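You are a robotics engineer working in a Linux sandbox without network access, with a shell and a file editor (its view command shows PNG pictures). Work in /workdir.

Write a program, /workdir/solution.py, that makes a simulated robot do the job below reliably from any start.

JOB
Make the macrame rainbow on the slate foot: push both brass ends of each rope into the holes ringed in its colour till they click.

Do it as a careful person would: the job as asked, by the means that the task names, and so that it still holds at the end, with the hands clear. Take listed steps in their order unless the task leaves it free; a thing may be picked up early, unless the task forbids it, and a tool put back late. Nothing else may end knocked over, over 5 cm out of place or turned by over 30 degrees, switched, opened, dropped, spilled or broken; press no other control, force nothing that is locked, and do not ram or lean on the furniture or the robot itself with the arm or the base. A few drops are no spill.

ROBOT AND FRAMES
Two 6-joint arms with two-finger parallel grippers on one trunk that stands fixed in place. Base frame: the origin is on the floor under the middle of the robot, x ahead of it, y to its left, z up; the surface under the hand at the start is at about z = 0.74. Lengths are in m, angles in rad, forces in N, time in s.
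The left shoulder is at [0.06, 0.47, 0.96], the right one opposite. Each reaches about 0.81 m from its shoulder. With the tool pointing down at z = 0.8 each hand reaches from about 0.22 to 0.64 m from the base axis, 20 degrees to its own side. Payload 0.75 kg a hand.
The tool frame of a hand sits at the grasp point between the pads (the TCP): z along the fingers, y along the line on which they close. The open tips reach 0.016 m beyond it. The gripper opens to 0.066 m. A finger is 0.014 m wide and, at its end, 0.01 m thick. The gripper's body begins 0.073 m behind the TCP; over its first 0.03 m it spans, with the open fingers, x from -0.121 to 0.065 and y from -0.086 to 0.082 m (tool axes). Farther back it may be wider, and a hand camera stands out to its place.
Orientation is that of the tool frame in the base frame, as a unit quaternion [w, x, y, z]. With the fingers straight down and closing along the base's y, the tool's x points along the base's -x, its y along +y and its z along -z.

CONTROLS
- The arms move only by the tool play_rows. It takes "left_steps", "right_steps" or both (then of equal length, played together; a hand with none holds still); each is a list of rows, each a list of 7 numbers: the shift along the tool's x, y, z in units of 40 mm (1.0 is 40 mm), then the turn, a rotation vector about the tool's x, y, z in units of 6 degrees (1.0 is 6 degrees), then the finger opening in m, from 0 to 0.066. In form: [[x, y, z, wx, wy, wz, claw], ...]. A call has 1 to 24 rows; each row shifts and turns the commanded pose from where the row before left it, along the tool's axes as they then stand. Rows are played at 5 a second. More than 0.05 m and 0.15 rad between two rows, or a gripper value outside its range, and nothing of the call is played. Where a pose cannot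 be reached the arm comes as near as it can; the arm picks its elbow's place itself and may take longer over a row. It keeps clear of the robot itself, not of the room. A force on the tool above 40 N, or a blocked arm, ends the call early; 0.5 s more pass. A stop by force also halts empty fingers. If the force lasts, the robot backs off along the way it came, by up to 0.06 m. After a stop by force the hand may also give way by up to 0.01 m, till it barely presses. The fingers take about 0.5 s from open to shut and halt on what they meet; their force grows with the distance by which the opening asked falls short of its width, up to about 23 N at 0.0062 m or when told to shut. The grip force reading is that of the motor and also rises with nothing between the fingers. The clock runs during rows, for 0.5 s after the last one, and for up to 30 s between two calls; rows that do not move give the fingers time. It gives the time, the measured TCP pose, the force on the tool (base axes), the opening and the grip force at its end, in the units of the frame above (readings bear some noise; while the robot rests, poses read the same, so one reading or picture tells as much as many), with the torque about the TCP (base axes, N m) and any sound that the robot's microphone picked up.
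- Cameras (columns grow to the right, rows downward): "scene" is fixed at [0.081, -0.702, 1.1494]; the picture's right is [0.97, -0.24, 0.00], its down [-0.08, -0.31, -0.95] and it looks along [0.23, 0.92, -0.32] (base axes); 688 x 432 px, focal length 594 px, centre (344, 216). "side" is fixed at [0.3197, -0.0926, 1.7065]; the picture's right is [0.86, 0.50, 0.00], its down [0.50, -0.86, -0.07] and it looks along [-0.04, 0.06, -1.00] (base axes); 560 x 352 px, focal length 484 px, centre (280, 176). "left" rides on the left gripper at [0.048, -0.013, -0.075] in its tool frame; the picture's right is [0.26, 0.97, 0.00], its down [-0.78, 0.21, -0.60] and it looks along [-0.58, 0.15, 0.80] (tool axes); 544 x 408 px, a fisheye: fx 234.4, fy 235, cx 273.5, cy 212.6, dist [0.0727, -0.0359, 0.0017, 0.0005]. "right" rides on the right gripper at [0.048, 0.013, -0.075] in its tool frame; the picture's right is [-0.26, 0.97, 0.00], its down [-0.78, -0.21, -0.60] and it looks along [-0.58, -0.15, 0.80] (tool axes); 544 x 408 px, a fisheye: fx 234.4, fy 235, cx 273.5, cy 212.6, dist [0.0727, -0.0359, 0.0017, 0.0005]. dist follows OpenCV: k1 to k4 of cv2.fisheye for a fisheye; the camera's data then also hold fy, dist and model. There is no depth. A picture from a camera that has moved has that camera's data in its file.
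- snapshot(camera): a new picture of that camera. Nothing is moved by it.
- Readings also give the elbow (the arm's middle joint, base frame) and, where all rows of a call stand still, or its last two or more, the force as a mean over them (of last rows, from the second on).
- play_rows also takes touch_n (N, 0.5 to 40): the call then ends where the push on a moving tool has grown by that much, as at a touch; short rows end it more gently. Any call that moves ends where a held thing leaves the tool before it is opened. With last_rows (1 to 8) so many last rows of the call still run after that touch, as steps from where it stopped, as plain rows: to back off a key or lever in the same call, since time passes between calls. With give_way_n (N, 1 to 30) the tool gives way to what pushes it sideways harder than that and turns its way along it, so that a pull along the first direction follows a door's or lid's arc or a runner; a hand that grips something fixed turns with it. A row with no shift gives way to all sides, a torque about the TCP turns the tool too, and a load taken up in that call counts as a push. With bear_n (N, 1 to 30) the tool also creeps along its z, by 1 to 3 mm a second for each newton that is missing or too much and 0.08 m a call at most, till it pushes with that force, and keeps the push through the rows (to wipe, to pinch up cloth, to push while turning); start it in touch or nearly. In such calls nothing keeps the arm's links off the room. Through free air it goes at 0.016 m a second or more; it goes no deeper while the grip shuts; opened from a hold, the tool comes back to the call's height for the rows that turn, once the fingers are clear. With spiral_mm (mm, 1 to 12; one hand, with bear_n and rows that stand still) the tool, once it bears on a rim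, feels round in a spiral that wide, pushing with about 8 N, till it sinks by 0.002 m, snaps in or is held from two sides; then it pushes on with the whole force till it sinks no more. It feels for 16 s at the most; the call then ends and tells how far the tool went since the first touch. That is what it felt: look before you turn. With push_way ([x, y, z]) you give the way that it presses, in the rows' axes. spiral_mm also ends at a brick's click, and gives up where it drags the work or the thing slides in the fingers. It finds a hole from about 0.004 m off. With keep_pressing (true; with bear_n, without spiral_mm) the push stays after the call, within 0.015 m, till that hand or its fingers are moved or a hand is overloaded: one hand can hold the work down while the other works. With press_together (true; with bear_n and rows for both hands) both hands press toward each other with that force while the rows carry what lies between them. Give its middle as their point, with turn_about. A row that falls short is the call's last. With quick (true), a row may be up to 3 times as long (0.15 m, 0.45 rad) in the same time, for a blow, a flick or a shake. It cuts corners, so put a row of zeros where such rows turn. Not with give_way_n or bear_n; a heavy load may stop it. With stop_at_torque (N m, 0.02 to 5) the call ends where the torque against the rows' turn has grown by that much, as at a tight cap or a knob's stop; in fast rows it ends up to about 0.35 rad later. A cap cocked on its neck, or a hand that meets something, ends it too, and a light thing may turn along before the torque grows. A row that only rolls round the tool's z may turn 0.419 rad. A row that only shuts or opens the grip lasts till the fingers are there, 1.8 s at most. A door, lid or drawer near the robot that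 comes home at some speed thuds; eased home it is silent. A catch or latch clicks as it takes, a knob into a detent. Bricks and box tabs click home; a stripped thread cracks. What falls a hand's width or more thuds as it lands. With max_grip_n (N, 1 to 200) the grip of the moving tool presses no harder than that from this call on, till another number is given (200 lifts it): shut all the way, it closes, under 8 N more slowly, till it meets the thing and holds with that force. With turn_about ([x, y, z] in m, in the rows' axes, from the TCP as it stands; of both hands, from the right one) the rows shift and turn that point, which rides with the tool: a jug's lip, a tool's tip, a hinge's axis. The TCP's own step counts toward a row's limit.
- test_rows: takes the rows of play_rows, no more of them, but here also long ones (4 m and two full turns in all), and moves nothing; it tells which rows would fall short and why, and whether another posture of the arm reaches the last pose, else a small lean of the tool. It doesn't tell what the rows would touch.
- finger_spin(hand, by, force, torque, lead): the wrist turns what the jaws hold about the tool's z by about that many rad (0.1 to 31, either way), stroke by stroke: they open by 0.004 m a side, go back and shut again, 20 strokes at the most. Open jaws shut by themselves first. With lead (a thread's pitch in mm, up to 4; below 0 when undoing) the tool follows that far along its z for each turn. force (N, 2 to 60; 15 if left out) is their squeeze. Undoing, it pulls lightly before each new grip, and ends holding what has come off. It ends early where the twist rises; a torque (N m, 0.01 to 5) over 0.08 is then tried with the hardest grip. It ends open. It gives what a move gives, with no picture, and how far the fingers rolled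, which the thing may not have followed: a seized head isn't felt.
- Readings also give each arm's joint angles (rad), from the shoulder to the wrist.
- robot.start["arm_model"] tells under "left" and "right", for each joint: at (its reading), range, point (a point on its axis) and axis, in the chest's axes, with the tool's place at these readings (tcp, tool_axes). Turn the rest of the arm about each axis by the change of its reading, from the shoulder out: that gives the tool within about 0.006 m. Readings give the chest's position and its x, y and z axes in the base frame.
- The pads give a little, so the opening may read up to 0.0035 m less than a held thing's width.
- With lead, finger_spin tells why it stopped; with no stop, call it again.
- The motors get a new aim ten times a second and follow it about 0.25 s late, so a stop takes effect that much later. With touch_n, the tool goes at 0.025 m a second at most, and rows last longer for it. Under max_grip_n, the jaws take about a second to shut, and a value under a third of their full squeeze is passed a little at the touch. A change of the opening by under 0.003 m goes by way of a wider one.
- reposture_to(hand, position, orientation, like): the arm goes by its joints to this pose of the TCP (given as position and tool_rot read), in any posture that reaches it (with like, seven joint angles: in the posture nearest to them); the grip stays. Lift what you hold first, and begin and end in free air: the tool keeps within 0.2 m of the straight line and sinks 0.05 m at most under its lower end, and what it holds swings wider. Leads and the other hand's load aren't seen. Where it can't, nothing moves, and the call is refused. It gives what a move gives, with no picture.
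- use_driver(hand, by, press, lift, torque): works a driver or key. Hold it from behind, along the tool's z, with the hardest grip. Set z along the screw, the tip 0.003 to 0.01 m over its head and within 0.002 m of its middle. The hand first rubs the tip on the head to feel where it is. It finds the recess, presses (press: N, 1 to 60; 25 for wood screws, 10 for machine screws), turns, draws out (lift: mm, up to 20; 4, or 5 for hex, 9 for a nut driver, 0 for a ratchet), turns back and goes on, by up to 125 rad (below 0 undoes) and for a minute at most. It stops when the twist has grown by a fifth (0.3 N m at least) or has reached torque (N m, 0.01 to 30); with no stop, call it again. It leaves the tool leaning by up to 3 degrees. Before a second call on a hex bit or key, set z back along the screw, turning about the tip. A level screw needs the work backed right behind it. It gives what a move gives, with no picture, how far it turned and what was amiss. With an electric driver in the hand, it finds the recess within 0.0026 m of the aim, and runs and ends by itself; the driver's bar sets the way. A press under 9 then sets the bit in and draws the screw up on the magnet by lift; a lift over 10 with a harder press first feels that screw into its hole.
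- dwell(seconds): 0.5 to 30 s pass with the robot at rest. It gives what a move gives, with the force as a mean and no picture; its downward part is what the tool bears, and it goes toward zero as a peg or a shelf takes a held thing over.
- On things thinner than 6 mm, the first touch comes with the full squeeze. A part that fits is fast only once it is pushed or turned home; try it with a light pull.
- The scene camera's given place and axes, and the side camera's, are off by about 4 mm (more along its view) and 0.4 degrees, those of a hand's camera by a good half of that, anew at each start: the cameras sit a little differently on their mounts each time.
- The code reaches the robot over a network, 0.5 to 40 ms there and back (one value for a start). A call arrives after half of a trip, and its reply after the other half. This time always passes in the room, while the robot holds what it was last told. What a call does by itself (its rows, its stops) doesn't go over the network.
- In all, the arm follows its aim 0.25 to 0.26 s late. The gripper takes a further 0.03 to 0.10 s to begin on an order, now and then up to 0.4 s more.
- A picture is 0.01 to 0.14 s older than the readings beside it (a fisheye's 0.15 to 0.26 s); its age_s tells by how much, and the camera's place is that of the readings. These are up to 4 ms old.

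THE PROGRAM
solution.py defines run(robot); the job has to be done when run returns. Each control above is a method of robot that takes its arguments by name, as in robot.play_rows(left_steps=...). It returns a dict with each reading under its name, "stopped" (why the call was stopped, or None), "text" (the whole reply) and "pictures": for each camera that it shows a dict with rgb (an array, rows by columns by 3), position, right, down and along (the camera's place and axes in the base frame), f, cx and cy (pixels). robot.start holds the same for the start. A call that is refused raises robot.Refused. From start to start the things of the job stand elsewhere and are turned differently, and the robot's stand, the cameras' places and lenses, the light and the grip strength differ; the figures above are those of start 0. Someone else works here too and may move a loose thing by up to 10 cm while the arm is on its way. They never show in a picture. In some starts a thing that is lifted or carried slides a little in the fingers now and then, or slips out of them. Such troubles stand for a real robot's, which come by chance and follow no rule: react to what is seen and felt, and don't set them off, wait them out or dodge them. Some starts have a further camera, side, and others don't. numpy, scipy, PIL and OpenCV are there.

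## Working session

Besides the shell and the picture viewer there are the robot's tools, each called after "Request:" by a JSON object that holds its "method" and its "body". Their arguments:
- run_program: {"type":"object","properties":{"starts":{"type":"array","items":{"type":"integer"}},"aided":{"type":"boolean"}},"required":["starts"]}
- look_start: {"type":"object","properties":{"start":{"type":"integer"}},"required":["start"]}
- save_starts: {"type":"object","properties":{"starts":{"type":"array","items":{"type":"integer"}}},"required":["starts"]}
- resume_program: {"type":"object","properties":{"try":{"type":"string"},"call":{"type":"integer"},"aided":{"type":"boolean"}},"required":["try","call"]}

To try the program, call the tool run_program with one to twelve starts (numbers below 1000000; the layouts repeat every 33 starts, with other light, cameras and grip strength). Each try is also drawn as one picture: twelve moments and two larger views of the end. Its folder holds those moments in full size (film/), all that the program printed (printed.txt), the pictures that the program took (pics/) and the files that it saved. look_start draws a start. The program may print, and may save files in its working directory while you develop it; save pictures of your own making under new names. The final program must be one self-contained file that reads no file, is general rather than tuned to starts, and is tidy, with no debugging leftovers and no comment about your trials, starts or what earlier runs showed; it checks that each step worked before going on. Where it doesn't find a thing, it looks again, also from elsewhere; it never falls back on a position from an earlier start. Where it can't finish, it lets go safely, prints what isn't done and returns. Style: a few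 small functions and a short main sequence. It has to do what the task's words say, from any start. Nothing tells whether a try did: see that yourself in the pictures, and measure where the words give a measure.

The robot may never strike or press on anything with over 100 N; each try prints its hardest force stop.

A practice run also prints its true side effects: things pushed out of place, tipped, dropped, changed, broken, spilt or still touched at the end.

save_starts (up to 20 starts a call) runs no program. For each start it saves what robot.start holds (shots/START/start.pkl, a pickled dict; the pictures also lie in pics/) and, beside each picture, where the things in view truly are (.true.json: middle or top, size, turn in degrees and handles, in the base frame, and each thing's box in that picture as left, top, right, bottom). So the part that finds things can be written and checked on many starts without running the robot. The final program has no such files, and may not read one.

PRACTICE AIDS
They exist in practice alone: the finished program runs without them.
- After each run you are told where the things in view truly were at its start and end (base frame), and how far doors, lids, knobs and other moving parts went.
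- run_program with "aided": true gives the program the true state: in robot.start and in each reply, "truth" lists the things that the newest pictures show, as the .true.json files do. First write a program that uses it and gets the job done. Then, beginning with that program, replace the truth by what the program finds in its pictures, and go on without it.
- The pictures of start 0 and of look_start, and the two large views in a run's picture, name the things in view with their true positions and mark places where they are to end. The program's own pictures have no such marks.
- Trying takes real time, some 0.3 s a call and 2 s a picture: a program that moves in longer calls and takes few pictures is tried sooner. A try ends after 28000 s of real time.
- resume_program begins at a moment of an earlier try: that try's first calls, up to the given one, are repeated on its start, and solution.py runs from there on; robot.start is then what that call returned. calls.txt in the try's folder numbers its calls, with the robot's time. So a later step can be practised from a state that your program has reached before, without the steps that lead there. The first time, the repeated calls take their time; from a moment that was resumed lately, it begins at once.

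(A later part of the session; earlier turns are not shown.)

```bash
cd /workdir && cat src/p2.py; cat dev/dbg.py; cat tools/common.py
```

```text
# ---------------------------------------------------------------- the plugs

class Plug:
    def __init__(self, centre, axis, colour=None, score=0):
        self.centre, self.axis, self.colour, self.score = centre, unit(axis), colour, score

    def seen_from(self, frame):
        return Plug(to_local(frame, self.centre), self.axis @ frame[:3, :3], self.colour, self.score)

    def tip(self):
        return self.centre + PIN_TIP * self.axis

    def frame(self, sideways):
        x = unit(np.cross(sideways, self.axis))
        return pose(self.centre, np.column_stack([x, np.cross(self.axis, x), self.axis]))

    def distance(self, points, behind=FERRULE_HALF):
        """How far points lie from the plug's centre line."""
        along = np.clip((points - self.centre) @ self.axis, -behind, PIN_TIP)
        return np.linalg.norm(points - self.centre - along[:, None] * self.axis, axis=1)


# Test points on a plug's silhouette, in mm: place along the axis, place sideways, bulge of an end
# face seen obliquely, and the outward normal (along, sideways). Ferrule, shoulders, pin, tip.
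SILHOUETTE = np.array([(t, s * 7.5, 0, 0, s) for t in (-10, 0, 10) for s in (-1, 1)]
                      + [(13, s * 5.8, 4.8, 1, 0) for s in (-1, 1)]
                      + [(23, s * 3, 0, 0, s) for s in (-1, 1)] + [(24, 0, 0, 1, 0)])


def match_plugs(view, colour, centres, axes, margin):
    """For guessed plugs: how well they fit, with a rope of this colour behind, and how much this view counts."""
    ray = unit(centres - view.pose[:3, 3])
    cosine = np.sum(axes * ray, 1)[:, None]
    sine, along = np.sqrt(1 - cosine ** 2), unit(axes - cosine * ray)
    origin = view.pixels(centres)
    steps = np.stack([view.pixels(centres + 0.01 * way) - view.pixels(centres - 0.01 * way)
                      for way in (along, np.cross(ray, along))], 1) / 20

    def at(image, t, w):
        return sample(image, origin[:, None] + np.stack(np.broadcast_arrays(t, w), -1) @ steps)

    t, w, bulge, normal_t, normal_w = SILHOUETTE.T
    t = t * sine + bulge * abs(cosine) + 3 * (w == 0)
    inner, outer = (at(view.goldness, t + m * normal_t, w + m * normal_w) for m in (-margin - 0.5, margin))
    edges = np.clip((inner - outer) / (0.5 * (inner - view.wood_level) + 0.1), 0.03, 1)
    pin = np.prod(edges[:, 8:], 1) ** (1 / 3)
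    body = at(view.like["yellow"], np.array([-9, -9, 0, 0, 9, 9]) * sine, np.tile([-4, 4], 3)).mean(1)
    fit = np.sqrt(pin * body) * (0.5 * edges[:, :6].mean(1) + 0.25 * edges[:, 6:8].mean(1) + 0.25 * pin)
    behind = -13 * sine - 7.5 * abs(cosine) - np.array([1, 1, 4, 4]) - margin
    rope = at(view.like[colour], behind, np.tile([-2.5, 2.5], 2)).mean(1)
    nearness = 0.2 / np.linalg.norm(centres - view.pose[:3, 3], axis=1)
    return fit, rope, (nearness * sine[:, 0] * at(view.like["anything"], t, w).mean(1) ** 2) ** 2


def score_plugs(views, colour, centres, axes, margin):
    """The views' joint vote on guessed plugs, with a slight preference for those that lie on the table."""
    fits, ropes, counts = np.swapaxes([match_plugs(view, colour, centres, axes, margin) for view in views], 0, 1)
    fit, rope = (np.sum(values * counts, 0) / (counts.sum(0) + 0.1) for values in (fits, ropes))
    lowest = centres[:, 2] - np.maximum(FERRULE_RADIUS * np.hypot(*axes.T[:2]) + FERRULE_HALF * abs(axes[:, 2]),
                                        -PIN_TIP * axes[:, 2])
    lying = np.exp(-((lowest - TABLE) / 0.003) ** 2 - (axes[:, 2] / 0.1) ** 2)
    return (fit * np.minimum(0.5 + 0.5 * rope, 2 * rope) * (1 + 0.06 * lying)
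            - 30 * np.maximum(TABLE - 0.001 - lowest, 0))


def score_plug(views, plug):
    return score_plugs(views, plug.colour, plug.centre[None], plug.axis[None], 1.5)[0]


def refine_plug(views, plug, spread=0.003):
    """Improve a guess by drawing ever tighter clouds of guesses round the best ones."""
    random = np.random.default_rng(0)
    cloud = np.r_[plug.centre, plug.axis] + random.normal(size=(400, 6)) * np.repeat([spread, 0.15], 3)
    for margin in (2.5, 2.5, 2, 2, 1.5, 1.5, 1.5, 1.5):
        cloud[:, 3:] = unit(cloud[:, 3:])
        best = cloud[np.argsort(-score_plugs(views, plug.colour, cloud[:, :3], cloud[:, 3:], margin))[:40]]
        cloud = random.multivariate_normal(best.mean(0), 1.5 * np.cov(best.T), 400)
    plug = Plug(best[:, :3].mean(0), best[:, 3:].mean(0), plug.colour)
    plug.score = score_plug(views, plug)
    return plug


def sidestep(view, plug, sideways):
    """How far to one side of its expected place a close view shows a plug."""
    steps = grid(np.linspace(-0.004, 0.004, 17), np.linspace(-0.003, 0.003, 7))
    centres = plug.centre + steps @ [sideways, plug.axis]
    scores = score_plugs([view], plug.colour, centres, np.tile(plug.axis, (len(steps), 1)), 1)
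    return sideways * steps[scores > scores.max() - 0.06, 0].mean() * (scores.max() > 0.45)


def golden_places(views):
    """The places over the table that most views show as brass or yellow rope."""
    blurred = [cv2.blur(view.like["yellow"], (5, 5)) for view in views]

    def golden_ones(cells):
        golden = seen = 0
        for view, image in zip(views, blurred):
            pixels = view.pixels(cells)
            golden, seen = golden + sample(image, pixels), seen + sample(view.like["anything"], pixels)
        return cells[(golden > 1.2) & (golden > 0.55 * seen)]

    heights = TABLE + np.arange(0.0075, 0.13, 0.006)
    return in_parts(golden_ones, grid(np.arange(0.12, 0.68, 0.004), np.arange(-0.55, 0.25, 0.004), heights), 30000)


def guess_plugs(views, colour):
    """Many rough guesses: golden places with a short golden stub on one side and the rope on the other."""
    number = np.arange(200)
    rise, angle = (number + 0.5) / 140 - 1, number * np.pi * (3 - np.sqrt(5))
    ways = np.c_[np.sqrt(1 - rise ** 2) * np.cos(angle), np.sqrt(1 - rise ** 2) * np.sin(angle), rise]

    def hints(cells):
        hint = np.zeros((len(cells), len(ways)), np.float32)
        for view in views:
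            body, pin, beyond = (view.shows("yellow", cells[:, None] + t * ways) for t in (-0.006, 0.019, 0.034))
            hint += body * pin * (1 - beyond) * view.shows(colour, cells[:, None] - 0.022 * ways)
        return hint

    places = golden_places(views)
    place, way = np.divmod(np.argsort(-in_parts(hints, places, 150), axis=None)[:30000], len(ways))
    return places[place], ways[way]


def find_plugs(views, colour, least=0.5):
    """The plugs of one rope whose bare pins these views show, the surest first."""
    centres, axes = guess_plugs(views, colour)
    scores = score_plugs(views, colour, centres, axes, 3)
    plugs = []
    while len(scores) and scores.max() > 0.6 * least and len(plugs) < 12:
        best = scores.argmax()
        plugs.append(refine_plug(views, Plug(centres[best], axes[best], colour)))
        scores[(np.linalg.norm(centres - centres[best], axis=1) < 0.014) & (axes @ axes[best] > 0.5)] = 0
    found = []
    for plug in sorted(plugs, key=lambda p: -p.score):
        apart = [np.linalg.norm([plug.centre - p.centre, plug.tip() - p.tip()], axis=1) for p in found]
        if plug.score > least and all(centres > 0.014 and tips > 0.008 for centres, tips in apart):
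            found.append(plug)
    return found


def plug_outline(plug):
    """The outline of a plug given in the camera's frame, seen from about its side."""
    side = unit(np.cross(plug.axis, plug.centre))
    near = np.cross(plug.axis, side)
    rows = []
    # Rims: place along the axis, radius, the end they face, and the angles at which they show.
    for t, radius, end, angles in ((PIN_TIP, 0.0018, 1, (-40, -15, 15, 40)),
                                   (FERRULE_HALF, 0.0068, 1, (-66, -56, -46, -38, 38, 46, 56, 66)),
                                   (-FERRULE_HALF, 0.0068, -1, (-75, -66, 66, 75))):
        middle = plug.centre + t * plug.axis
        bulge = end * np.sign(plug.axis @ middle) * near
        rows += [[middle + radius * (np.cos(a) * bulge + np.sin(a) * side), np.cos(a) * side - np.sin(a) * bulge,
                  -end * plug.axis] for a in np.radians(angles)]
    for radius, span in ((FERRULE_RADIUS, (-0.0115, 0.0115, 20)), (PIN_RADIUS, (0.016, 0.024, 5))):
        rows += [[plug.centre + t * plug.axis + s * radius * side, plug.axis, -s * side]
                 for t, s in grid(np.linspace(*span), [-1, 1])]
    points, along, inward = np.swapaxes(rows, 0, 1)
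    return np.array([points, points + 1e-4 * along, points + 1e-3 * inward])


def measure_held(view, seat, guess, slides=(0, -0.004, 0.004)):
    """The plug between the fingers, in the tool frame; its score is the share of its outline that fits."""
    def moved(x):
        return Plug(guess.centre * (1, 0, 1) + x[:3], turn((x[3], x[4], 0)) @ (guess.axis * (1, 0, 1)), guess.colour)

    materials = np.full(plug_outline(guess).shape[1], "brass")
    prior = np.diag(np.array([0.002, 0.00005, 0.002, 0.012, 0.12]) ** 2)
    options = []
    for slide, pitch in grid(slides, [0, -0.14, 0.14]):
        start = np.r_[slide * guess.axis, 0, pitch]
        x, _, fits = fit_outline(view, lambda x: plug_outline(moved(start + x).seen_from(seat)), materials, prior, 8)
        options.append((fits.mean(), start + x))
    best = max(share for share, _ in options)
    plug = moved(np.median([x for share, x in options if share > best - 0.03], 0))
    plug.score = best
    return plug


# ======== debugging (never in the final program)
import pickle,time,traceback,sys
np.set_printoptions(precision=4,suppress=True,linewidth=200)
LOG=[]; G={'stop':None}; OUT=open('trace.txt','w')
_print=print
def print(*a,**k): _print(*a,file=OUT); OUT.flush()
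class Done(BaseException): pass
class Spy:
    def __init__(s,robot): s.r=robot; s.start=robot.start; s.Refused=robot.Refused; s.t=0; s.n=0; s.truth=robot.start.get('truth')
    def __getattr__(s,k):
        f=getattr(s.r,k)
        def g(**kw):
            try: r=f(**kw)
            except s.Refused as e: print('   [%d] REFUSED'%s.n,k,e); raise
            s.n+=1; s.t=r.get('time_s',s.t)
            if k=='snapshot': s.truth=r.get('truth')
            ex={a:b for a,b in r.items() if b and not a.startswith(('left','right_','chest','right j','text','head','time','truth','pict','stops so'))}
            if 'bear_n' in kw: print('   [%d] bear F %s z %.4f'%(s.n,r['right_ft_force'],r['right_position'][2]))
            if ex: print('   [%d %.1f %s]'%(s.n,s.t,k),str(ex)[:200])
            return r
        return g
def say(*a): r=G['robot']; print('[%d %.0fs v%d]'%(r.n,r.t,len(LOG)-1),*a)
_read=Arm.read
def read(s,r): s.force=np.array(r['right_ft_force']); return _read(s,r)
Arm.read=read
_sight=Calibration.sight_foot
def sight(s,v): v.rings=_sight(s,v); return v.rings
Calibration.sight_foot=sight
_look=Arm.look
def look(s):
    G['arm']=s; before=s.calibration.x[18:].copy()
    v=_look(s); c=s.calibration
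    v.truth=s.robot.truth; v.index=len(LOG)
    cam=dict(v.picture); cam['rgb']=cv2.imencode('.png',cam['rgb'])[1]
    LOG.append(dict(cam=cam,pose=v.pose,seat=c.seat(),op=s.width,foot=c.foot(),card=s.room.card,truth=s.robot.truth,q=s.q,tool=s.tool,rings=getattr(v,'rings',0),call=s.robot.n,t=s.robot.t,x=c.x.copy(),seated={k:set(x) for k,x in s.room.seated.items()},fn=[f.name for f in traceback.extract_stack()[-5:-1]]))
    if before[0] and np.linalg.norm(before[:2]-c.x[18:20])>0.012: say('FOOT MOVED',before,c.x[18:])
    for t in v.truth or []:
        if 'slate' in t['name']: G['foot']=t
    return v
Arm.look=look
def trace(name,after):
    f=globals()[name]
    def g(*a,**k):
        t=time.time(); r=f(*a,**k); m=after(r,*a)
        if m is not None: say(name,m,'(%.1fs)'%(time.time()-t))
        G['n']=G.get('n',0)+(name=='recover')
        if G['n']>=G.get('max',3) or G['stop'] and G['stop'](name): raise Done
        return r
    globals()[name]=g
def onfoot(p): return to_local(G['arm'].calibration.foot(),p)
def mm(p): return (np.asarray(p)*1000).round(1)
def _hold(r,arm,held,*a):
    LOG[-1].update(held=(r.centre,r.axis),guess=(held.centre,held.axis))
    tip=onfoot(to_world(arm.tool,r.tip()))
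    return 'c %s ang %.1f yaw %.1f fit %.2f tip %s rings %s F %s w %.4f'%(mm(r.centre),np.degrees(np.arctan2(r.axis[0],r.axis[2])),np.degrees(r.axis[1]),r.score,mm(tip),LOG[-1]['rings'],arm.force.round(0),arm.width)
trace('check_hold',_hold)
def _ends(r,room,views,colour):
    LOG[-1]['survey']=[v.index for v in views]
    return colour+' '+' '.join('%.2f@%s%s'%(p.score,mm(p.centre).round(),p.axis.round(1)) for p in r)
trace('loose_ends',_ends)
def _g(g): return 'cost %.2f at %s (foot %s) ax %s z %s op %.3f'%(g.cost,mm(g.plug.centre).round(),mm(onfoot(g.plug.centre)).round(),g.plug.axis.round(2),g.tool[:3,2].round(2),g.opening)+' y%.1f'%(1000*g.plug.seen_from(g.tool).centre[1])
trace('plan_grasp',lambda r,*a:'none' if r is None else _g(r)+' wrist %d'%r.wrist)
trace('plan_drag',lambda r,*a:'none' if r is None else _g(r[0])+' wrist %d shift %s n%d'%(r[0].wrist,mm(r[1][-1][:3,3]-r[0].tool[:3,3]),len(r[1])))
trace('plan_rehang',lambda r,*a:'none' if r is None else _g(r[0])+' wrist %d shift %s'%(r[0].wrist,mm(r[1][-1][:3,3]-r[0].tool[:3,3])))
trace('sidestep',lambda r,v,p,s:'%.1f score %.2f'%(1000*r@s,score_plug([v],p)))
trace('rope_in_the_way',lambda r,*a:r)
trace('withdraw',lambda r,arm,held:'depth %.1f'%(1000*pin_depth(arm,r)))
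trace('press_again',lambda r,*a:'OK')
trace('bends_left',lambda r,*a:str(r))
trace('crosses_on_top',lambda r,*a:r or None)
trace('drag_clear',lambda r,*a:'done')
trace('pick_up',lambda r,arm,*a:'held %s ang %.0f fit %.2f w %.4f'%(mm(r.centre),np.degrees(np.arctan2(r.axis[0],r.axis[2])),r.score,arm.width))
trace('survey_foot',lambda r,arm:'foot %s card %s'%(arm.calibration.x[18:],None if arm.room.card is None else arm.room.card[:2,[3,0]].T.round(2).tolist()))
trace('carry_first',lambda r,arm,held,side:'heading %.0f side %d'%(np.degrees(r-arm.calibration.x[-1]),side))
trace('carry_second',lambda r,arm,*a:'heading %.0f'%(np.degrees(r-arm.calibration.x[-1])))
trace('push_home',lambda r,*a:'OK')
trace('recover',lambda r,arm:'opening %.3f'%arm.width)
trace('inspect',lambda r,arm:arm.room.seated)
trace('press',lambda r,arm,held:'%s depth %.1f'%(arm.clicked,1000*pin_depth(arm,held)))
trace('resists_pull',lambda r,arm:None if r else 'NOT HELD')
trace('enter_hole',lambda r,arm,h,s,hd,p:'probe %.1f depth %.1f tip %s'%(p*1000,1000*pin_depth(arm,r),mm(onfoot(to_world(arm.tool,r.tip())))))
def mtrace(name):
    f=getattr(Arm,name)
    def g(s,tool,*a,**k):
        r=f(s,tool,*a,**k); d=twist_between(tool,s.tool)
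        if traceback.extract_stack()[-2].name!='settle': say('    ',name,'miss',mm(s.tool[:3,3]-tool[:3,3]),np.degrees(d[3:]).round(1),'F',s.force.round(0))
        return r
    setattr(Arm,name,g)
mtrace('glide'); mtrace('settle')
trace('refine_plug',lambda r,views,p,*a:'moved %s score %.2f close %.2f'%(mm(r.centre-p.centre),r.score,score_plug(views[-1:],r)) if traceback.extract_stack()[-3].name=='pick_up' else None)
_clear=Arm.path_is_clear
def clear(s,stops,room,give):
    r=_clear(s,stops,room,give)
    if r and room<0.02: say('tight route',room,give)
    return r
Arm.path_is_clear=clear
_run=run
def run(robot):
    G['robot']=Spy(robot)
    try: _run(G['robot'])
    except Done: pass
    except Exception: traceback.print_exc(file=OUT)
    finally:
        pickle.dump(LOG,open('log.pkl','wb')); print('RSS',__import__('resource').getrusage(0).ru_maxrss//1024); print('SEATED',G['arm'].room.seated); _print('SEATED',G['arm'].room.seated); OUT.close()
import pickle,time,sys,glob,os
exec(''.join(open(f).read() for f in sorted(glob.glob('/workdir/src/p?.py'))))
sys.path.insert(0,'/workdir/tools'); from mont import mont
np.set_printoptions(precision=3,suppress=True,linewidth=200)
def load(run):
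    L=pickle.load(open(f'/workdir/runs/{run}/log.pkl','rb'))
    for l in L:
        if l['cam']['rgb'].ndim<3: l['cam']['rgb']=cv2.imdecode(l['cam']['rgb'],1)
    return L
def mkview(l):
    return View(l['cam'],l['pose']@np.linalg.inv(l['seat']),l['seat'],max(l['op'],0))
def truths(Ls,foot):
    """true plugs (centres in my frame) from log entries"""
    T={}; ft=None
    for l in Ls:
        for t in l['truth'] or []:
            if 'brass' in t['name']: T[(t['name'],tuple(np.round(t['centre'],2)))]=t
            if 'slate' in t['name']: ft=t
    Ft=pose(np.array(ft['centre'])+[0,0,0.016],turn(Z*np.radians((ft['yaw']+180)%180-90)))
    M=foot@np.linalg.inv(Ft)
    return [(t['name'].split()[0],to_world(M,np.array(t['centre'])),t['tilt']) for t in T.values()]
def draw(v,plugs,im=None):
    im=v.picture['rgb'][...,::-1].copy() if im is None else im
    for p in plugs:
        a,b=v.pixels(np.array([p.centre-0.013*p.axis,p.tip()])); c={'red':(0,0,255),'blue':(255,80,0),'yellow':(0,255,0)}.get(p.colour,(255,255,255))
        cv2.line(im,tuple((a*4).astype(int)),tuple((b*4).astype(int)),c,1,cv2.LINE_AA,2); cv2.circle(im,tuple((b*4).astype(int)),6,c,-1,cv2.LINE_AA,2)
    return im
```

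```bash
cd /workdir && grep -n -v "^   \[\|     glide\|     settle" runs/061_start619/trace.txt | tail -60 | cut -c1-220; cat tools/multi.py; cat dev/provoke.py
```

```text
364:[810 987s v135] loose_ends blue  (0.8s)
365:[810 987s v135] plan_grasp none (0.0s)
366:[810 987s v135] plan_rehang none (0.0s)
367:blue rope: no loose end can be gripped
368:[810 987s v135] recover opening 0.066 (0.0s)
369:[829 1007s v139] loose_ends blue  (0.9s)
370:[829 1007s v139] plan_grasp none (0.0s)
371:[829 1007s v139] plan_rehang none (0.0s)
372:blue rope: no loose end can be gripped
373:[829 1007s v139] recover opening 0.066 (0.0s)
374:[845 1022s v143] loose_ends blue  (1.3s)
375:[845 1022s v143] plan_grasp none (0.0s)
376:[845 1022s v143] plan_rehang none (0.0s)
377:blue rope: no loose end can be gripped
378:[845 1022s v143] recover opening 0.066 (0.0s)
379:[860 1038s v147] loose_ends blue  (0.8s)
380:[860 1038s v147] plan_grasp none (0.0s)
381:[860 1038s v147] plan_rehang none (0.0s)
382:blue rope: no loose end can be gripped
383:[860 1038s v147] recover opening 0.066 (0.0s)
384:[879 1058s v151] loose_ends blue  (1.3s)
385:[879 1058s v151] plan_grasp none (0.0s)
386:[879 1058s v151] plan_rehang none (0.0s)
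387:blue rope: no loose end can be gripped
388:[879 1058s v151] recover opening 0.066 (0.0s)
389:[895 1073s v155] loose_ends blue  (1.2s)
390:[895 1073s v155] plan_grasp none (0.0s)
391:[895 1073s v155] plan_rehang none (0.0s)
392:blue rope: no loose end can be gripped
393:[895 1073s v155] recover opening 0.066 (0.0s)
394:[910 1089s v159] loose_ends blue  (0.8s)
395:[910 1089s v159] plan_grasp none (0.0s)
396:[910 1089s v159] plan_rehang none (0.0s)
397:blue rope: no loose end can be gripped
398:[910 1089s v159] recover opening 0.066 (0.0s)
399:[929 1109s v163] loose_ends blue  (1.3s)
400:[929 1109s v163] plan_grasp none (0.0s)
401:[929 1109s v163] plan_rehang none (0.0s)
402:blue rope: no loose end can be gripped
403:[929 1109s v163] recover opening 0.066 (0.0s)
404:[945 1125s v167] loose_ends blue 0.32@[ 522. -136.  790.][ 0.9 -0.1 -0.3] (1.2s)
405:[951 1130s v169] loose_ends blue 0.31@[ 522. -135.  791.][ 0.9 -0.1 -0.3] (1.7s)
406:[951 1130s v169] plan_grasp cost 2.98 at [ 522. -135.  791.] (foot [28. 12. 19.]) ax [ 0.94 -0.12 -0.32] z [ 0.65  0.59 -0.48] op 0.021 y-3.5 wrist -1 (2.5s)
407:[957 1141s v170] refine_plug moved [ 0.6 -1.1 -2.1] score 0.05 close 0.00 (0.1s)
409:[959 1144s v171] sidestep 0.0 score 0.00 (0.0s)
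412:blue rope: the fingers closed on nothing, or on the wrong thing
415:[968 1157s v171] recover opening 0.066 (6.2s)
416:[983 1170s v175] loose_ends blue  (0.7s)
417:[983 1170s v175] plan_grasp none (0.0s)
418:[983 1170s v175] plan_rehang none (0.0s)
419:blue rope: no loose end can be gripped
420:[983 1170s v175] recover opening 0.066 (0.0s)
421:[1002 1190s v179] loose_ends blue  (0.9s)
422:[1002 1190s v179] plan_grasp none (0.0s)
423:[1002 1190s v179] plan_rehang none (0.0s)
424:blue rope: no loose end can be gripped
425:[1002 1190s v179] recover opening 0.066 (0.0s)
426:Not done: 1 end(s) of the blue rope are not plugged in.
427:RSS 339
428:SEATED {'red': {1, -1}, 'yellow': {1, -1}, 'blue': {1}}
exec(open('/workdir/tools/common.py').read())
# multi.py cols width RUN:i,j RUN:k ...
ims=[];labs=[]
for a in sys.argv[3:]:
    run,idx=a.split(':'); L=load(run)
    for i in idx.split(','):
        l=L[int(i)]; im=l['cam']['rgb'][...,::-1].copy()
        if 'held' in l:
            v=mkview(l); p=Plug(*l['held'])
            for x,y in v.project(plug_outline(p.seen_from(l['seat']))[0]): cv2.circle(im,(int(x+.5),int(y+.5)),1,(0,255,0),-1)
        ims.append(im[:340]); labs.append(run.split('start')[1]+':'+i)
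mont(ims,'/workdir/view/a.png',int(sys.argv[1]),int(sys.argv[2]),labs)
_eh=enter_hole; CNT=collections.Counter()
def enter_hole(arm,held,side,heading,probe):
    first=not arm.room.seated[held.colour]; CNT[held.colour,first]+=1
    if first and held.colour!='yellow' and CNT[held.colour,first]<=4: probe=-0.008
    return _eh(arm,held,side,heading,probe)
_pr=press
def press(arm,held):
    k=('p',held.colour,len(arm.room.seated[held.colour])); CNT[k]+=1
    if CNT[k]==1 and (k[2]==1 or held.colour=='yellow'):
        start=arm.tool
        for f in (4,8): push(arm,held,start,f)
        arm.relax(); say('short press',arm.clicked,pin_depth(arm,held)); return
    _pr(arm,held)
```

```bash
cd /workdir && cat src/p1.py
```

```text
"""Plug the three ropes of a macrame rainbow into its slate foot, outermost first.

The right hand does the work, guided by its own camera. Every sight of the foot also
calibrates the arm, whose readings alone are too coarse for a 6 mm pin.
"""
import collections
import contextlib
import copy
import functools
import itertools

import cv2
import numpy as np
from scipy.sparse.csgraph import connected_components
from scipy.spatial import cKDTree
from scipy.spatial.transform import Rotation

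# The work. The foot's frame lies in the middle of its top, with y along the row of holes.
TABLE, FOOT_TOP = 0.74, 0.772
FOOT_HALF = np.array([0.0375, 0.13, 0.016])
HOLE_OFFSET = {"red": 0.092, "yellow": 0.064, "blue": 0.036}
ROPE_LENGTH = {"red": 0.37, "yellow": 0.3, "blue": 0.19}
RING_RADIUS = 0.012
# A plug is placed by the middle of its ferrule and the direction of its pin.
FERRULE_RADIUS, FERRULE_HALF, PIN_RADIUS, PIN_TIP = 0.0075, 0.013, 0.003, 0.027

# The right arm.
SHOULDER = np.array([0.06, -0.47, 0.96])
UPPER_ARM, FOREARM, HAND, ELBOW_BEND = 0.30594, 0.3, 0.1997, 0.1974
JOINT_LOW = np.array([-3.054, -1.815, 0.035, -3.054, -1.833, -3.054])
JOINT_HIGH = np.array([3.054, 1.222, 3.107, 3.054, 2.199, 3.054])
FINGER_TIP, WIDE_OPEN = 0.0165, 0.066
FINGER_COLOUR = np.array([47.3, 42.6, 38.8])
PLATFORM, PLATFORM_HALF = np.array([-0.1, 0, 0.807]), np.array([0.275, 0.8, 0.043])  # the arms stand on it
X, Y, Z = np.eye(3)


# ---------------------------------------------------------------- geometry

def unit(v):
    return v / (np.linalg.norm(v, axis=-1, keepdims=True) + 1e-12)


def pose(position=(0, 0, 0), axes=np.eye(3)):
    result = np.eye(4)
    result[:3, :3], result[:3, 3] = axes, position
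    return result


def turn(vector):
    return cv2.Rodrigues(np.asarray(vector, float))[0]


def twist(six):
    return pose(six[:3], turn(six[3:]))


def twist_between(first, second):
    step = np.linalg.solve(first, second)
    return np.r_[step[:3, 3], Rotation.from_matrix(step[:3, :3]).as_rotvec()]


def to_world(frame, points):
    return points @ frame[:3, :3].T + frame[:3, 3]


def to_local(frame, points):
    return (points - frame[:3, 3]) @ frame[:3, :3]


def leaning(heading, tilt):
    """Tool axes with the fingers tilted from straight down towards a heading, camera below."""
    return turn(Z * heading) @ turn(Y * (np.pi - tilt))


def grid(*ticks):
    return np.stack(np.meshgrid(*ticks, indexing="ij"), -1).reshape(-1, len(ticks))


def in_parts(function, rows, size):
    """Apply a function to so many rows at a time, which bounds the memory it needs."""
    return np.concatenate([function(part) for part in np.array_split(rows, len(rows) // size + 1)])


def slopes(function, at, step=1e-5):
    """The derivative of a function, with one last axis for its arguments."""
    base = function(at)
    return np.stack([(function(at + step * d) - base) / step for d in np.eye(len(at))], -1)


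def forward(q):
    plane = turn(Z * q[0])
    forearm = plane @ turn(Y * (q[1] + q[2]))
    tool = forearm @ turn(Z * q[3]) @ turn(Y * q[4]) @ turn(Z * q[5])
    upper = plane @ turn(Y * (q[1] + ELBOW_BEND))
    return pose(SHOULDER + upper[:, 2] * UPPER_ARM + forearm[:, 2] * FOREARM + tool[:, 2] * HAND, tool)


def within_limits(q, margin=0.08):
    return np.all((q > JOINT_LOW + margin) & (q < JOINT_HIGH - margin))


def inverse(tool, wrist=1):
    """Joint angles for a tool pose with the wrist bent one way (1) or the other (-1), or None."""
    reach = tool[:3, 3] - tool[:3, 2] * HAND - SHOULDER
    length = np.linalg.norm(reach)
    if not 0.15 < length < UPPER_ARM + FOREARM - 0.002:
        return None
    azimuth, pitch = np.arctan2(reach[1], reach[0]), np.arccos(reach[2] / length)
    upper = pitch - np.arccos((UPPER_ARM ** 2 + length ** 2 - FOREARM ** 2) / (2 * UPPER_ARM * length))
    fore = pitch + np.arccos((FOREARM ** 2 + length ** 2 - UPPER_ARM ** 2) / (2 * FOREARM * length))
    m = (turn(Z * azimuth) @ turn(Y * fore)).T @ tool[:3, :3]
    q = np.array([azimuth, upper - ELBOW_BEND, fore - upper + ELBOW_BEND,
                  np.arctan2(wrist * m[1, 2], wrist * m[0, 2]), wrist * np.arccos(np.clip(m[2, 2], -1, 1)),
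                  np.arctan2(wrist * m[2, 1], -wrist * m[2, 0])])
    return q if within_limits(q, 0) else None


def finger_points(opening, side):
    """Points on one wedge-shaped finger, in the tool frame."""
    back, across, out = grid(np.r_[0:0.03:0.005, 0.03:0.091:0.012], [0, 0.5, 1], [0, 1]).T
    top = np.interp(back, [0, 0.055, 0.066], [0.008, 0.018, 0.029])
    bottom = np.interp(back, [0, 0.07], [-0.002, -0.029])
    thickness = np.where(out, np.interp(back, [0, 0.017, 0.06], [0.002, 0.01, 0.028]), 0.1 * back)
    return np.c_[bottom + across * (top - bottom), side * (opening / 2 + thickness), FINGER_TIP - back]


# ---------------------------------------------------------------- pictures

def above(values, level, softness):
    return 0.5 + 0.5 * np.tanh((values - level) / (2 * softness))


def sample(image, pixels):
    """An image's values at pixel positions of any shape; zero outside."""
    flat = np.nan_to_num(pixels.reshape(-1, 2)).astype(np.float32)
    rows = np.resize(flat, (len(flat) // 1000 + 1, 1000, 2))
    return cv2.remap(image, rows, None, cv2.INTER_LINEAR).ravel()[:len(flat)].reshape(pixels.shape[:-1])


def channels(picture):
    return cv2.split(cv2.GaussianBlur(picture["rgb"].astype(np.float32), (0, 0), 0.6))


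class View:
    """A picture of the hand camera, with its pose and how much each pixel looks like each material."""

    def __init__(self, picture, tool, seat, opening):
        self.picture, self.pose = picture, tool @ seat
        r, g, b = channels(picture)
        clear = cv2.circle(np.zeros_like(r), (round(picture["cx"]), round(picture["cy"])), 258, 1, -1)
        for side in (-1, 1):
            finger = self.project(to_local(seat, finger_points(opening, side)))
            cv2.fillConvexPoly(clear, cv2.convexHull(finger.round().astype(np.int32)), 0)
        corners = PLATFORM + PLATFORM_HALF * ((1, 1, 1), (1, -1, 1), (-1, -1, 1), (-1, 1, 1))
        rim = np.vstack(np.linspace(corners, np.roll(corners, -1, 0), 60, axis=1))
        if self.pose[2, 3] > corners[0, 2] + 0.02:
            cv2.fillPoly(clear, [self.pixels(rim).round().astype(np.int32)], 0)
        warm, golden = np.log((r + 6) / (g + 6)), np.log((g + 6) / (b + 6))
        red = above(warm - np.maximum(golden - 0.3, 0), 0.45, 0.06)
        self.wood_level = float(np.median(np.r_[golden[(clear > 0) & (golden > 0.18) & (golden < 0.5)], 0.35]))
        self.goldness = cv2.morphologyEx(np.clip(golden, self.wood_level, 0.9) * (1 - red) + self.wood_level * red,
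                                         cv2.MORPH_CLOSE, np.ones((3, 3)))
        self.grey = above(-golden, -0.2, 0.05) * above(-abs(warm), -0.25, 0.04)
        looks = {"red": red, "yellow": above(self.goldness, self.wood_level + 0.2, 0.04),
                 "blue": above(-warm, 0.2, 0.05), "slate": above(-golden, -0.12, 0.05) * above(-g, -135, 10),
                 "white": self.grey * above(g, 135, 10), "wood": above(golden, 0.2, 0.04) * above(g, 55, 8)}
        self.like = {"anything": clear, **{material: clear * look for material, look in looks.items()}}

    def project(self, points):
        """Pixels of points given in the camera's frame."""
        lens, off_axis = self.picture, np.hypot(points[..., 0], points[..., 1]) + 1e-9
        angle = np.minimum(np.arctan2(off_axis, points[..., 2]), 1.5)
        scale = angle * np.polyval([*lens["dist"][::-1], 1], angle * angle) / off_axis
        return points[..., :2] * scale[..., None] * (lens["f"], lens["fy"]) + (lens["cx"] + 0.4, lens["cy"] + 0.4)

    def pixels(self, points):
        return self.project(to_local(self.pose, points))

    def shows(self, material, points):
        return sample(self.like[material], self.pixels(points))


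def colour_gains(picture, seat):
    """Factors for red, green and blue that give the open fingers, and so all things, their usual colour."""
    fingers = picture["rgb"][View(picture, np.eye(4), seat, WIDE_OPEN).like["anything"] == 0]
    return FINGER_COLOUR / fingers[(fingers[:, 1] > 15) & (fingers[:, 1] < 90)].mean(0)


@functools.lru_cache(maxsize=1)
def edge_images(view):
    """For each kind of edge: what lies inside, what lies outside, and what drops across it."""
    r, g, b = channels(view.picture)
    like, gold, dark = view.like, above(view.goldness, view.wood_level + 0.2, 0.04), above(-r, -95, 10)
    return {"red": (like["red"], view.grey, r - g), "blue": (like["blue"], view.grey, b - r),
            "yellow": (like["yellow"], view.grey, (r + g) / 2 - b), "slate": (like["slate"], like["wood"], -r),
            "brass": (gold, 1 - gold, -b), "finger": (dark, 1 - dark, -r)}


def find_edges(view, pixels, normals, materials, width):
    """How far out along each normal the edge of its material lies, and whether there is one."""
    steps = np.arange(-width - 2, width + 2.1, 0.5)
    lines = pixels[:, None] + normals[:, None] * steps[:, None]
    offsets, found = np.zeros(len(pixels)), np.zeros(len(pixels), bool)
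    for material in set(materials):
        mine = materials == material
        inside, outside, level = (sample(image, lines[mine]) for image in edge_images(view)[material])
        agrees = inside[:, :-8] * outside[:, 8:]
        drop = np.maximum(level[:, 3:-5] - level[:, 5:-3], 0)
        best = (agrees * drop * np.exp(-0.5 * (steps[4:-4] / width) ** 2))[:, 1:-1].argmax(1) + 1
        row = np.arange(len(best))
        before, peak, after = drop[row, best - 1], drop[row, best], drop[row, best + 1]
        between = np.clip(0.5 * (before - after) / np.minimum(before - 2 * peak + after, -1e-3), -1, 1)
        offsets[mine] = steps[4:-4][best] + 0.5 * between
        found[mine] = (agrees[row, best] > 0.35) & (peak > 4)
    return offsets, found


def fit_outline(view, outline, materials, prior, widest):
    """Fit a model to the picture's edges, searching ever more narrowly.

    outline(x) gives three rows of points in the camera's frame: on the model's outline, a
    little along it, and a little inside it. Returns x, its covariance and which points fit.
    """
    x, information = np.zeros(len(prior)), np.linalg.inv(prior)
    for width in [w for w in (30, 20, 12, 8, 5) if w <= widest] + [3, 2]:
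        pixels, along, inside = view.project(outline(x))
        normals = unit((along - pixels)[:, ::-1] * (1, -1))
        normals *= np.sign(((pixels - inside) * normals).sum(1))[:, None]
        offsets, found = find_edges(view, pixels, normals, materials, width)
        jacobian = slopes(lambda at: (view.project(outline(at)[0]) * normals).sum(1), x)
        start, spread = x, max(0.5, width / 4)
        for _ in range(5):
            miss = jacobian @ (x - start) - offsets
            weights = found / (spread ** 2 + miss ** 2) / 4
            covariance = np.linalg.inv(jacobian.T @ (jacobian * weights[:, None]) + information)
            x = x - covariance @ (jacobian.T @ (weights * miss) + information @ x)
    return x, covariance, found & (abs(miss) < 1)


# ---------------------------------------------------------------- the foot

def foot_outline(eye):
    """The rings and the foot's silhouette as seen from a place, both in the foot's frame."""
    rows, materials = [], []
    for colour, offset in HOLE_OFFSET.items():
        for side, angle in grid([-1, 1], np.arange(20) * np.pi / 10):
            out = np.array([np.cos(angle), np.sin(angle), 0])
            rows.append([side * offset * Y + RING_RADIUS * out + 0.0004 * Z, np.cross(out, Z), -out])
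            materials.append(colour)
    eye, bevelled = eye + FOOT_HALF[2] * Z, FOOT_HALF - (0.0002, 0, 0.001)
    for axis in range(3):
        for signs in grid([-1, 1], [-1, 1]):
            corner = np.insert(signs, axis, 0)
            if np.sum(eye * corner > FOOT_HALF) == 1:
                for t in np.arange(0.006 - FOOT_HALF[axis], FOOT_HALF[axis] - 0.004, 0.008):
                    direction = np.eye(3)[axis]
                    rows.append([corner * bevelled + t * direction - FOOT_HALF[2] * Z, direction, -corner])
                    materials.append("slate")
    points, along, inward = np.swapaxes(rows, 0, 1)
    return np.array([points, points + 1e-4 * along, points + 1e-3 * inward]), np.array(materials)


def fingertip_outline():
    """The outline of the wide-open fingertips as the hand camera sees it, in the tool frame."""
    corners = np.array([(11, 9.9, 0.2), (8.2, 0.4, 17), (-1.9, 0.2, 16.2), (-8.4, 2, -0.9)]) / 1000 + Y * WIDE_OPEN / 2
    rows = []
    for path in (corners, corners * (1, -1, 1)):
        for start, end in zip(path, path[1:]):
            for t in np.linspace(0.2, 0.8, 7):
                point = start + t * (end - start)
                rows.append([point, point + 0.01 * (end - start), point + 0.05 * (path.mean(0) - point)])
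    return np.swapaxes(rows, 0, 1)


def search_foot(view):
    """Where the row of rings best matches the picture: (x, y, yaw) and the match, 0 to 1."""
    xs, ys = np.arange(0.25, 0.72, 0.003), np.arange(-0.5, 0.3, 0.003)
    plane = grid(xs, ys, [FOOT_TOP]).reshape(len(xs), len(ys), 3)
    seen = {m: cv2.blur(view.shows(m, plane), (5, 5)) for m in (*HOLE_OFFSET, "slate")}
    marks = [(c, 0, s * d) for c, d in HOLE_OFFSET.items() for s in (-1, 1)]
    marks += [("slate", x, y) for x, y in grid([-0.025, 0.025], [-0.1, 0, 0.1])] + [("slate", 0, 0)]
    best = (None, 0)
    for yaw in np.radians(np.arange(-90, 90, 3)):
        rings, slate = 0, 0
        for material, x, y in marks:
            shift = (turn(Z * yaw) @ (x, y, 0))[:2] / 0.003
            moved = np.roll(seen[material], -shift.round().astype(int), (0, 1))
            rings, slate = (rings, slate + moved / 7) if material == "slate" else (rings + moved / 6, slate)
        match = rings * slate
        i, j = np.unravel_index(match.argmax(), match.shape)
        if match[i, j] > best[1]:
            best = (np.array([xs[i], ys[j], yaw]), match[i, j])
    return best


class Calibration:
    """A Kalman filter over the joint offsets, the camera's seat, the hand's passing error and the foot."""
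    JOINTS, SEAT, PASSING, FOOT = slice(0, 6), slice(6, 12), slice(12, 18), slice(18, 21)
    PASSING_SPREAD = np.repeat([0.0012, 0.006], 3)

    def __init__(self, mount):
        self.mount, self.x, self.q = mount, np.zeros(21), np.zeros(6)
        self.cov = np.diag(np.r_[[0.03] * 6, [0.0023] * 3, [0.003] * 3, self.PASSING_SPREAD, [1] * 3] ** 2)

    def hand(self, q, x=None):
        x = self.x if x is None else x
        return forward(q + x[self.JOINTS]) @ twist(x[self.PASSING])

    def seat(self, x=None):
        return self.mount @ twist((self.x if x is None else x)[self.SEAT])

    def foot(self, x=None):
        place = (self.x if x is None else x)[self.FOOT]
        return pose((*place[:2], FOOT_TOP), turn(Z * place[2]))

    def joints_for(self, tool, wrist):
        q = inverse(tool @ np.linalg.inv(twist(self.x[self.PASSING])), wrist)
        return None if q is None else q - self.x[self.JOINTS]

    def bring(self, q, point, place):
        """These joints with shoulder and elbow moved so that a point of the hand comes to a place, or None."""
        def miss(at):
            return to_world(self.hand(at), point) - place

        q = np.clip(q, JOINT_LOW + 0.1, JOINT_HIGH - 0.1)
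        for _ in range(5):
            q = q - np.r_[np.linalg.solve(slopes(miss, q)[:, :3], miss(q)), 0, 0, 0]
        return q if np.linalg.norm(miss(q)) < 0.002 and within_limits(q) and q[2] > ELBOW_BEND + 0.2 else None

    def seat_known(self):
        return np.trace(self.cov[6:9, 6:9]) < 0.0012 ** 2

    def foot_known(self):
        return self.cov[18, 18] < 0.5

    def moved_to(self, q):
        """The passing error is forgotten as the arm moves."""
        keep = np.ones(21)
        keep[self.PASSING] = np.exp(-0.05 - np.linalg.norm(q - self.q))
        self.x, self.cov, self.q = self.x * keep, self.cov * np.outer(keep, keep), q
        self.cov[self.PASSING, self.PASSING] += np.diag((1 - keep[self.PASSING] ** 2) * self.PASSING_SPREAD ** 2)

    def doubt_foot(self, distance):
        self.cov[self.FOOT, self.FOOT] += np.diag(np.array([distance, distance, 6 * distance]) ** 2)

    def place_foot(self, place):
        self.x[self.FOOT] = place
        self.cov[self.FOOT, :] = self.cov[:, self.FOOT] = 0
        self.doubt_foot(0.03)

    def learn(self, view, camera, points, materials, slack):
        """Update from the outline of a thing, camera(x) being the camera's pose in that thing's frame."""
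        expected = camera(self.x)
        jacobian = slopes(lambda x: twist_between(expected, camera(x)), self.x)
        prior = jacobian @ self.cov @ jacobian.T
        widest = 8 + 300 * np.sqrt(np.trace(prior[:3, :3])) / np.linalg.norm(expected[:3, 3])
        shift, posterior, fits = fit_outline(
            view, lambda x: to_local(expected @ twist(x), points), materials, prior, widest)
        if fits.sum() >= 25 and np.sum(fits & (materials != "slate")) >= 10:
            gain = self.cov @ jacobian.T @ np.linalg.inv(prior)
            for _ in range(2):
                self.x = self.x + gain @ twist_between(camera(self.x), expected @ twist(shift))
            self.cov = self.cov - (1 - slack) * gain @ (prior - posterior) @ gain.T
        view.pose = self.hand(self.q) @ self.seat()
        return fits

    def sight_fingers(self, view):
        points = fingertip_outline()
        self.learn(view, self.seat, points, np.full(points.shape[1], "finger"), 0.02)

    def sight_foot(self, view):
        """Returns how many of the 120 points on the six rings fit the picture."""
        def camera(x):
            return np.linalg.solve(self.foot(x), self.hand(self.q, x) @ self.seat(x))

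        return self.learn(view, camera, *foot_outline(camera(self.x)[:3, 3]), 0)[:120].sum()

    def track_foot(self, view):
        """Sight the foot, and search the whole picture for it if few of its rings are where they were."""
        fitting = self.sight_foot(view) if self.foot_known() else 0
        place, match = search_foot(view) if fitting < 45 else (None, 0)
        if match > 0.15:
            afresh = copy.deepcopy(self)
            afresh.place_foot(place)
            if afresh.sight_foot(view) > max(fitting + 20, 45):
                self.x, self.cov = afresh.x, afresh.cov
        view.pose = self.hand(self.q) @ self.seat()
```

```bash
cd /workdir && python tools/multi.py 4 480 061_start619:118,119,120,121,124,125,126,127,128,129,130,131; grep -n "v11[5-9]\]\|v12[0-9]\]" runs/061_start619/trace.txt | cut -c1-220
```

```text
328:[698 855s v115]      settle miss [ 0.9 -0.4  0.3] [-0.   0.2 -0. ] F [-4. -4.  3.]
329:[699 857s v115]      glide miss [-2.1  1.1  3.8] [-0.1 -0.3 -0. ] F [-11. -10.  10.]
336:[707 867s v115] press True depth 10.0 (10.8s)
337:[708 868s v115]      glide miss [-1.  -0.8 -6.6] [-0.   0.9  0.1] F [ 8.  7. -9.]
338:[711 873s v115]      glide miss [ 0.3  0.6 -1.2] [-0.2 -0.  -0.5] F [ 5.  5. -6.]
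339:[712 874s v115]      glide miss [-0.1  0.4  3.7] [-0.1 -0.5  0.5] F [ 5.  3. -5.]
340:[713 876s v115] press_again OK (31.2s)
341:[713 876s v115] inspect {'red': {1, -1}, 'yellow': {1, -1}, 'blue': {1}} (36.7s)
342:[729 892s v119] loose_ends blue 0.72@[ 509. -160.  800.][ 0.   0.1 -1. ] (1.2s)
343:[738 902s v121] loose_ends blue 0.76@[ 508. -160.  801.][ 0.1  0.  -1. ] (1.5s)
344:[738 902s v121] plan_grasp cost 0.34 at [ 508. -160.  801.] (foot [ 6. -6. 29.]) ax [ 0.07  0.04 -1.  ] z [ 0.75  0.53 -0.4 ] op 0.021 y-3.5 wrist -1 (1.6s)
345:[745 914s v122] refine_plug moved [ 0.9 -0.2 -0.6] score 0.85 close 0.89 (0.1s)
346:[746 917s v122]      settle miss [-1.   0.6 -0.7] [-0.2 -0.  -0.4] F [-5. -2.  4.]
347:[747 917s v123] sidestep 0.2 score 0.93 (0.0s)
348:[750 921s v123]      settle miss [-0.5 -0.4 -0.5] [ 0.1  0.3 -0.2] F [-1. -1. -6.]
349:[751 924s v123]      glide miss [-1.2  0.6 -0.1] [-0.  -0.1  0.4] F [-6. -3.  4.]
351:[756 930s v123]      glide miss [-1.1  1.3 -0.9] [-0.2  0.5 -0.1] F [ 5.  4. -6.]
352:[757 932s v123]      glide miss [0.5 0.1 2.9] [-0.1 -0.5 -0.1] F [ 4.  4. -6.]
353:[758 934s v123] recover opening 0.066 (5.1s)
354:[779 956s v127] loose_ends blue  (1.1s)
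355:[779 956s v127] plan_grasp none (0.0s)
356:[779 956s v127] plan_rehang none (0.0s)
358:[779 956s v127] recover opening 0.066 (0.0s)
```

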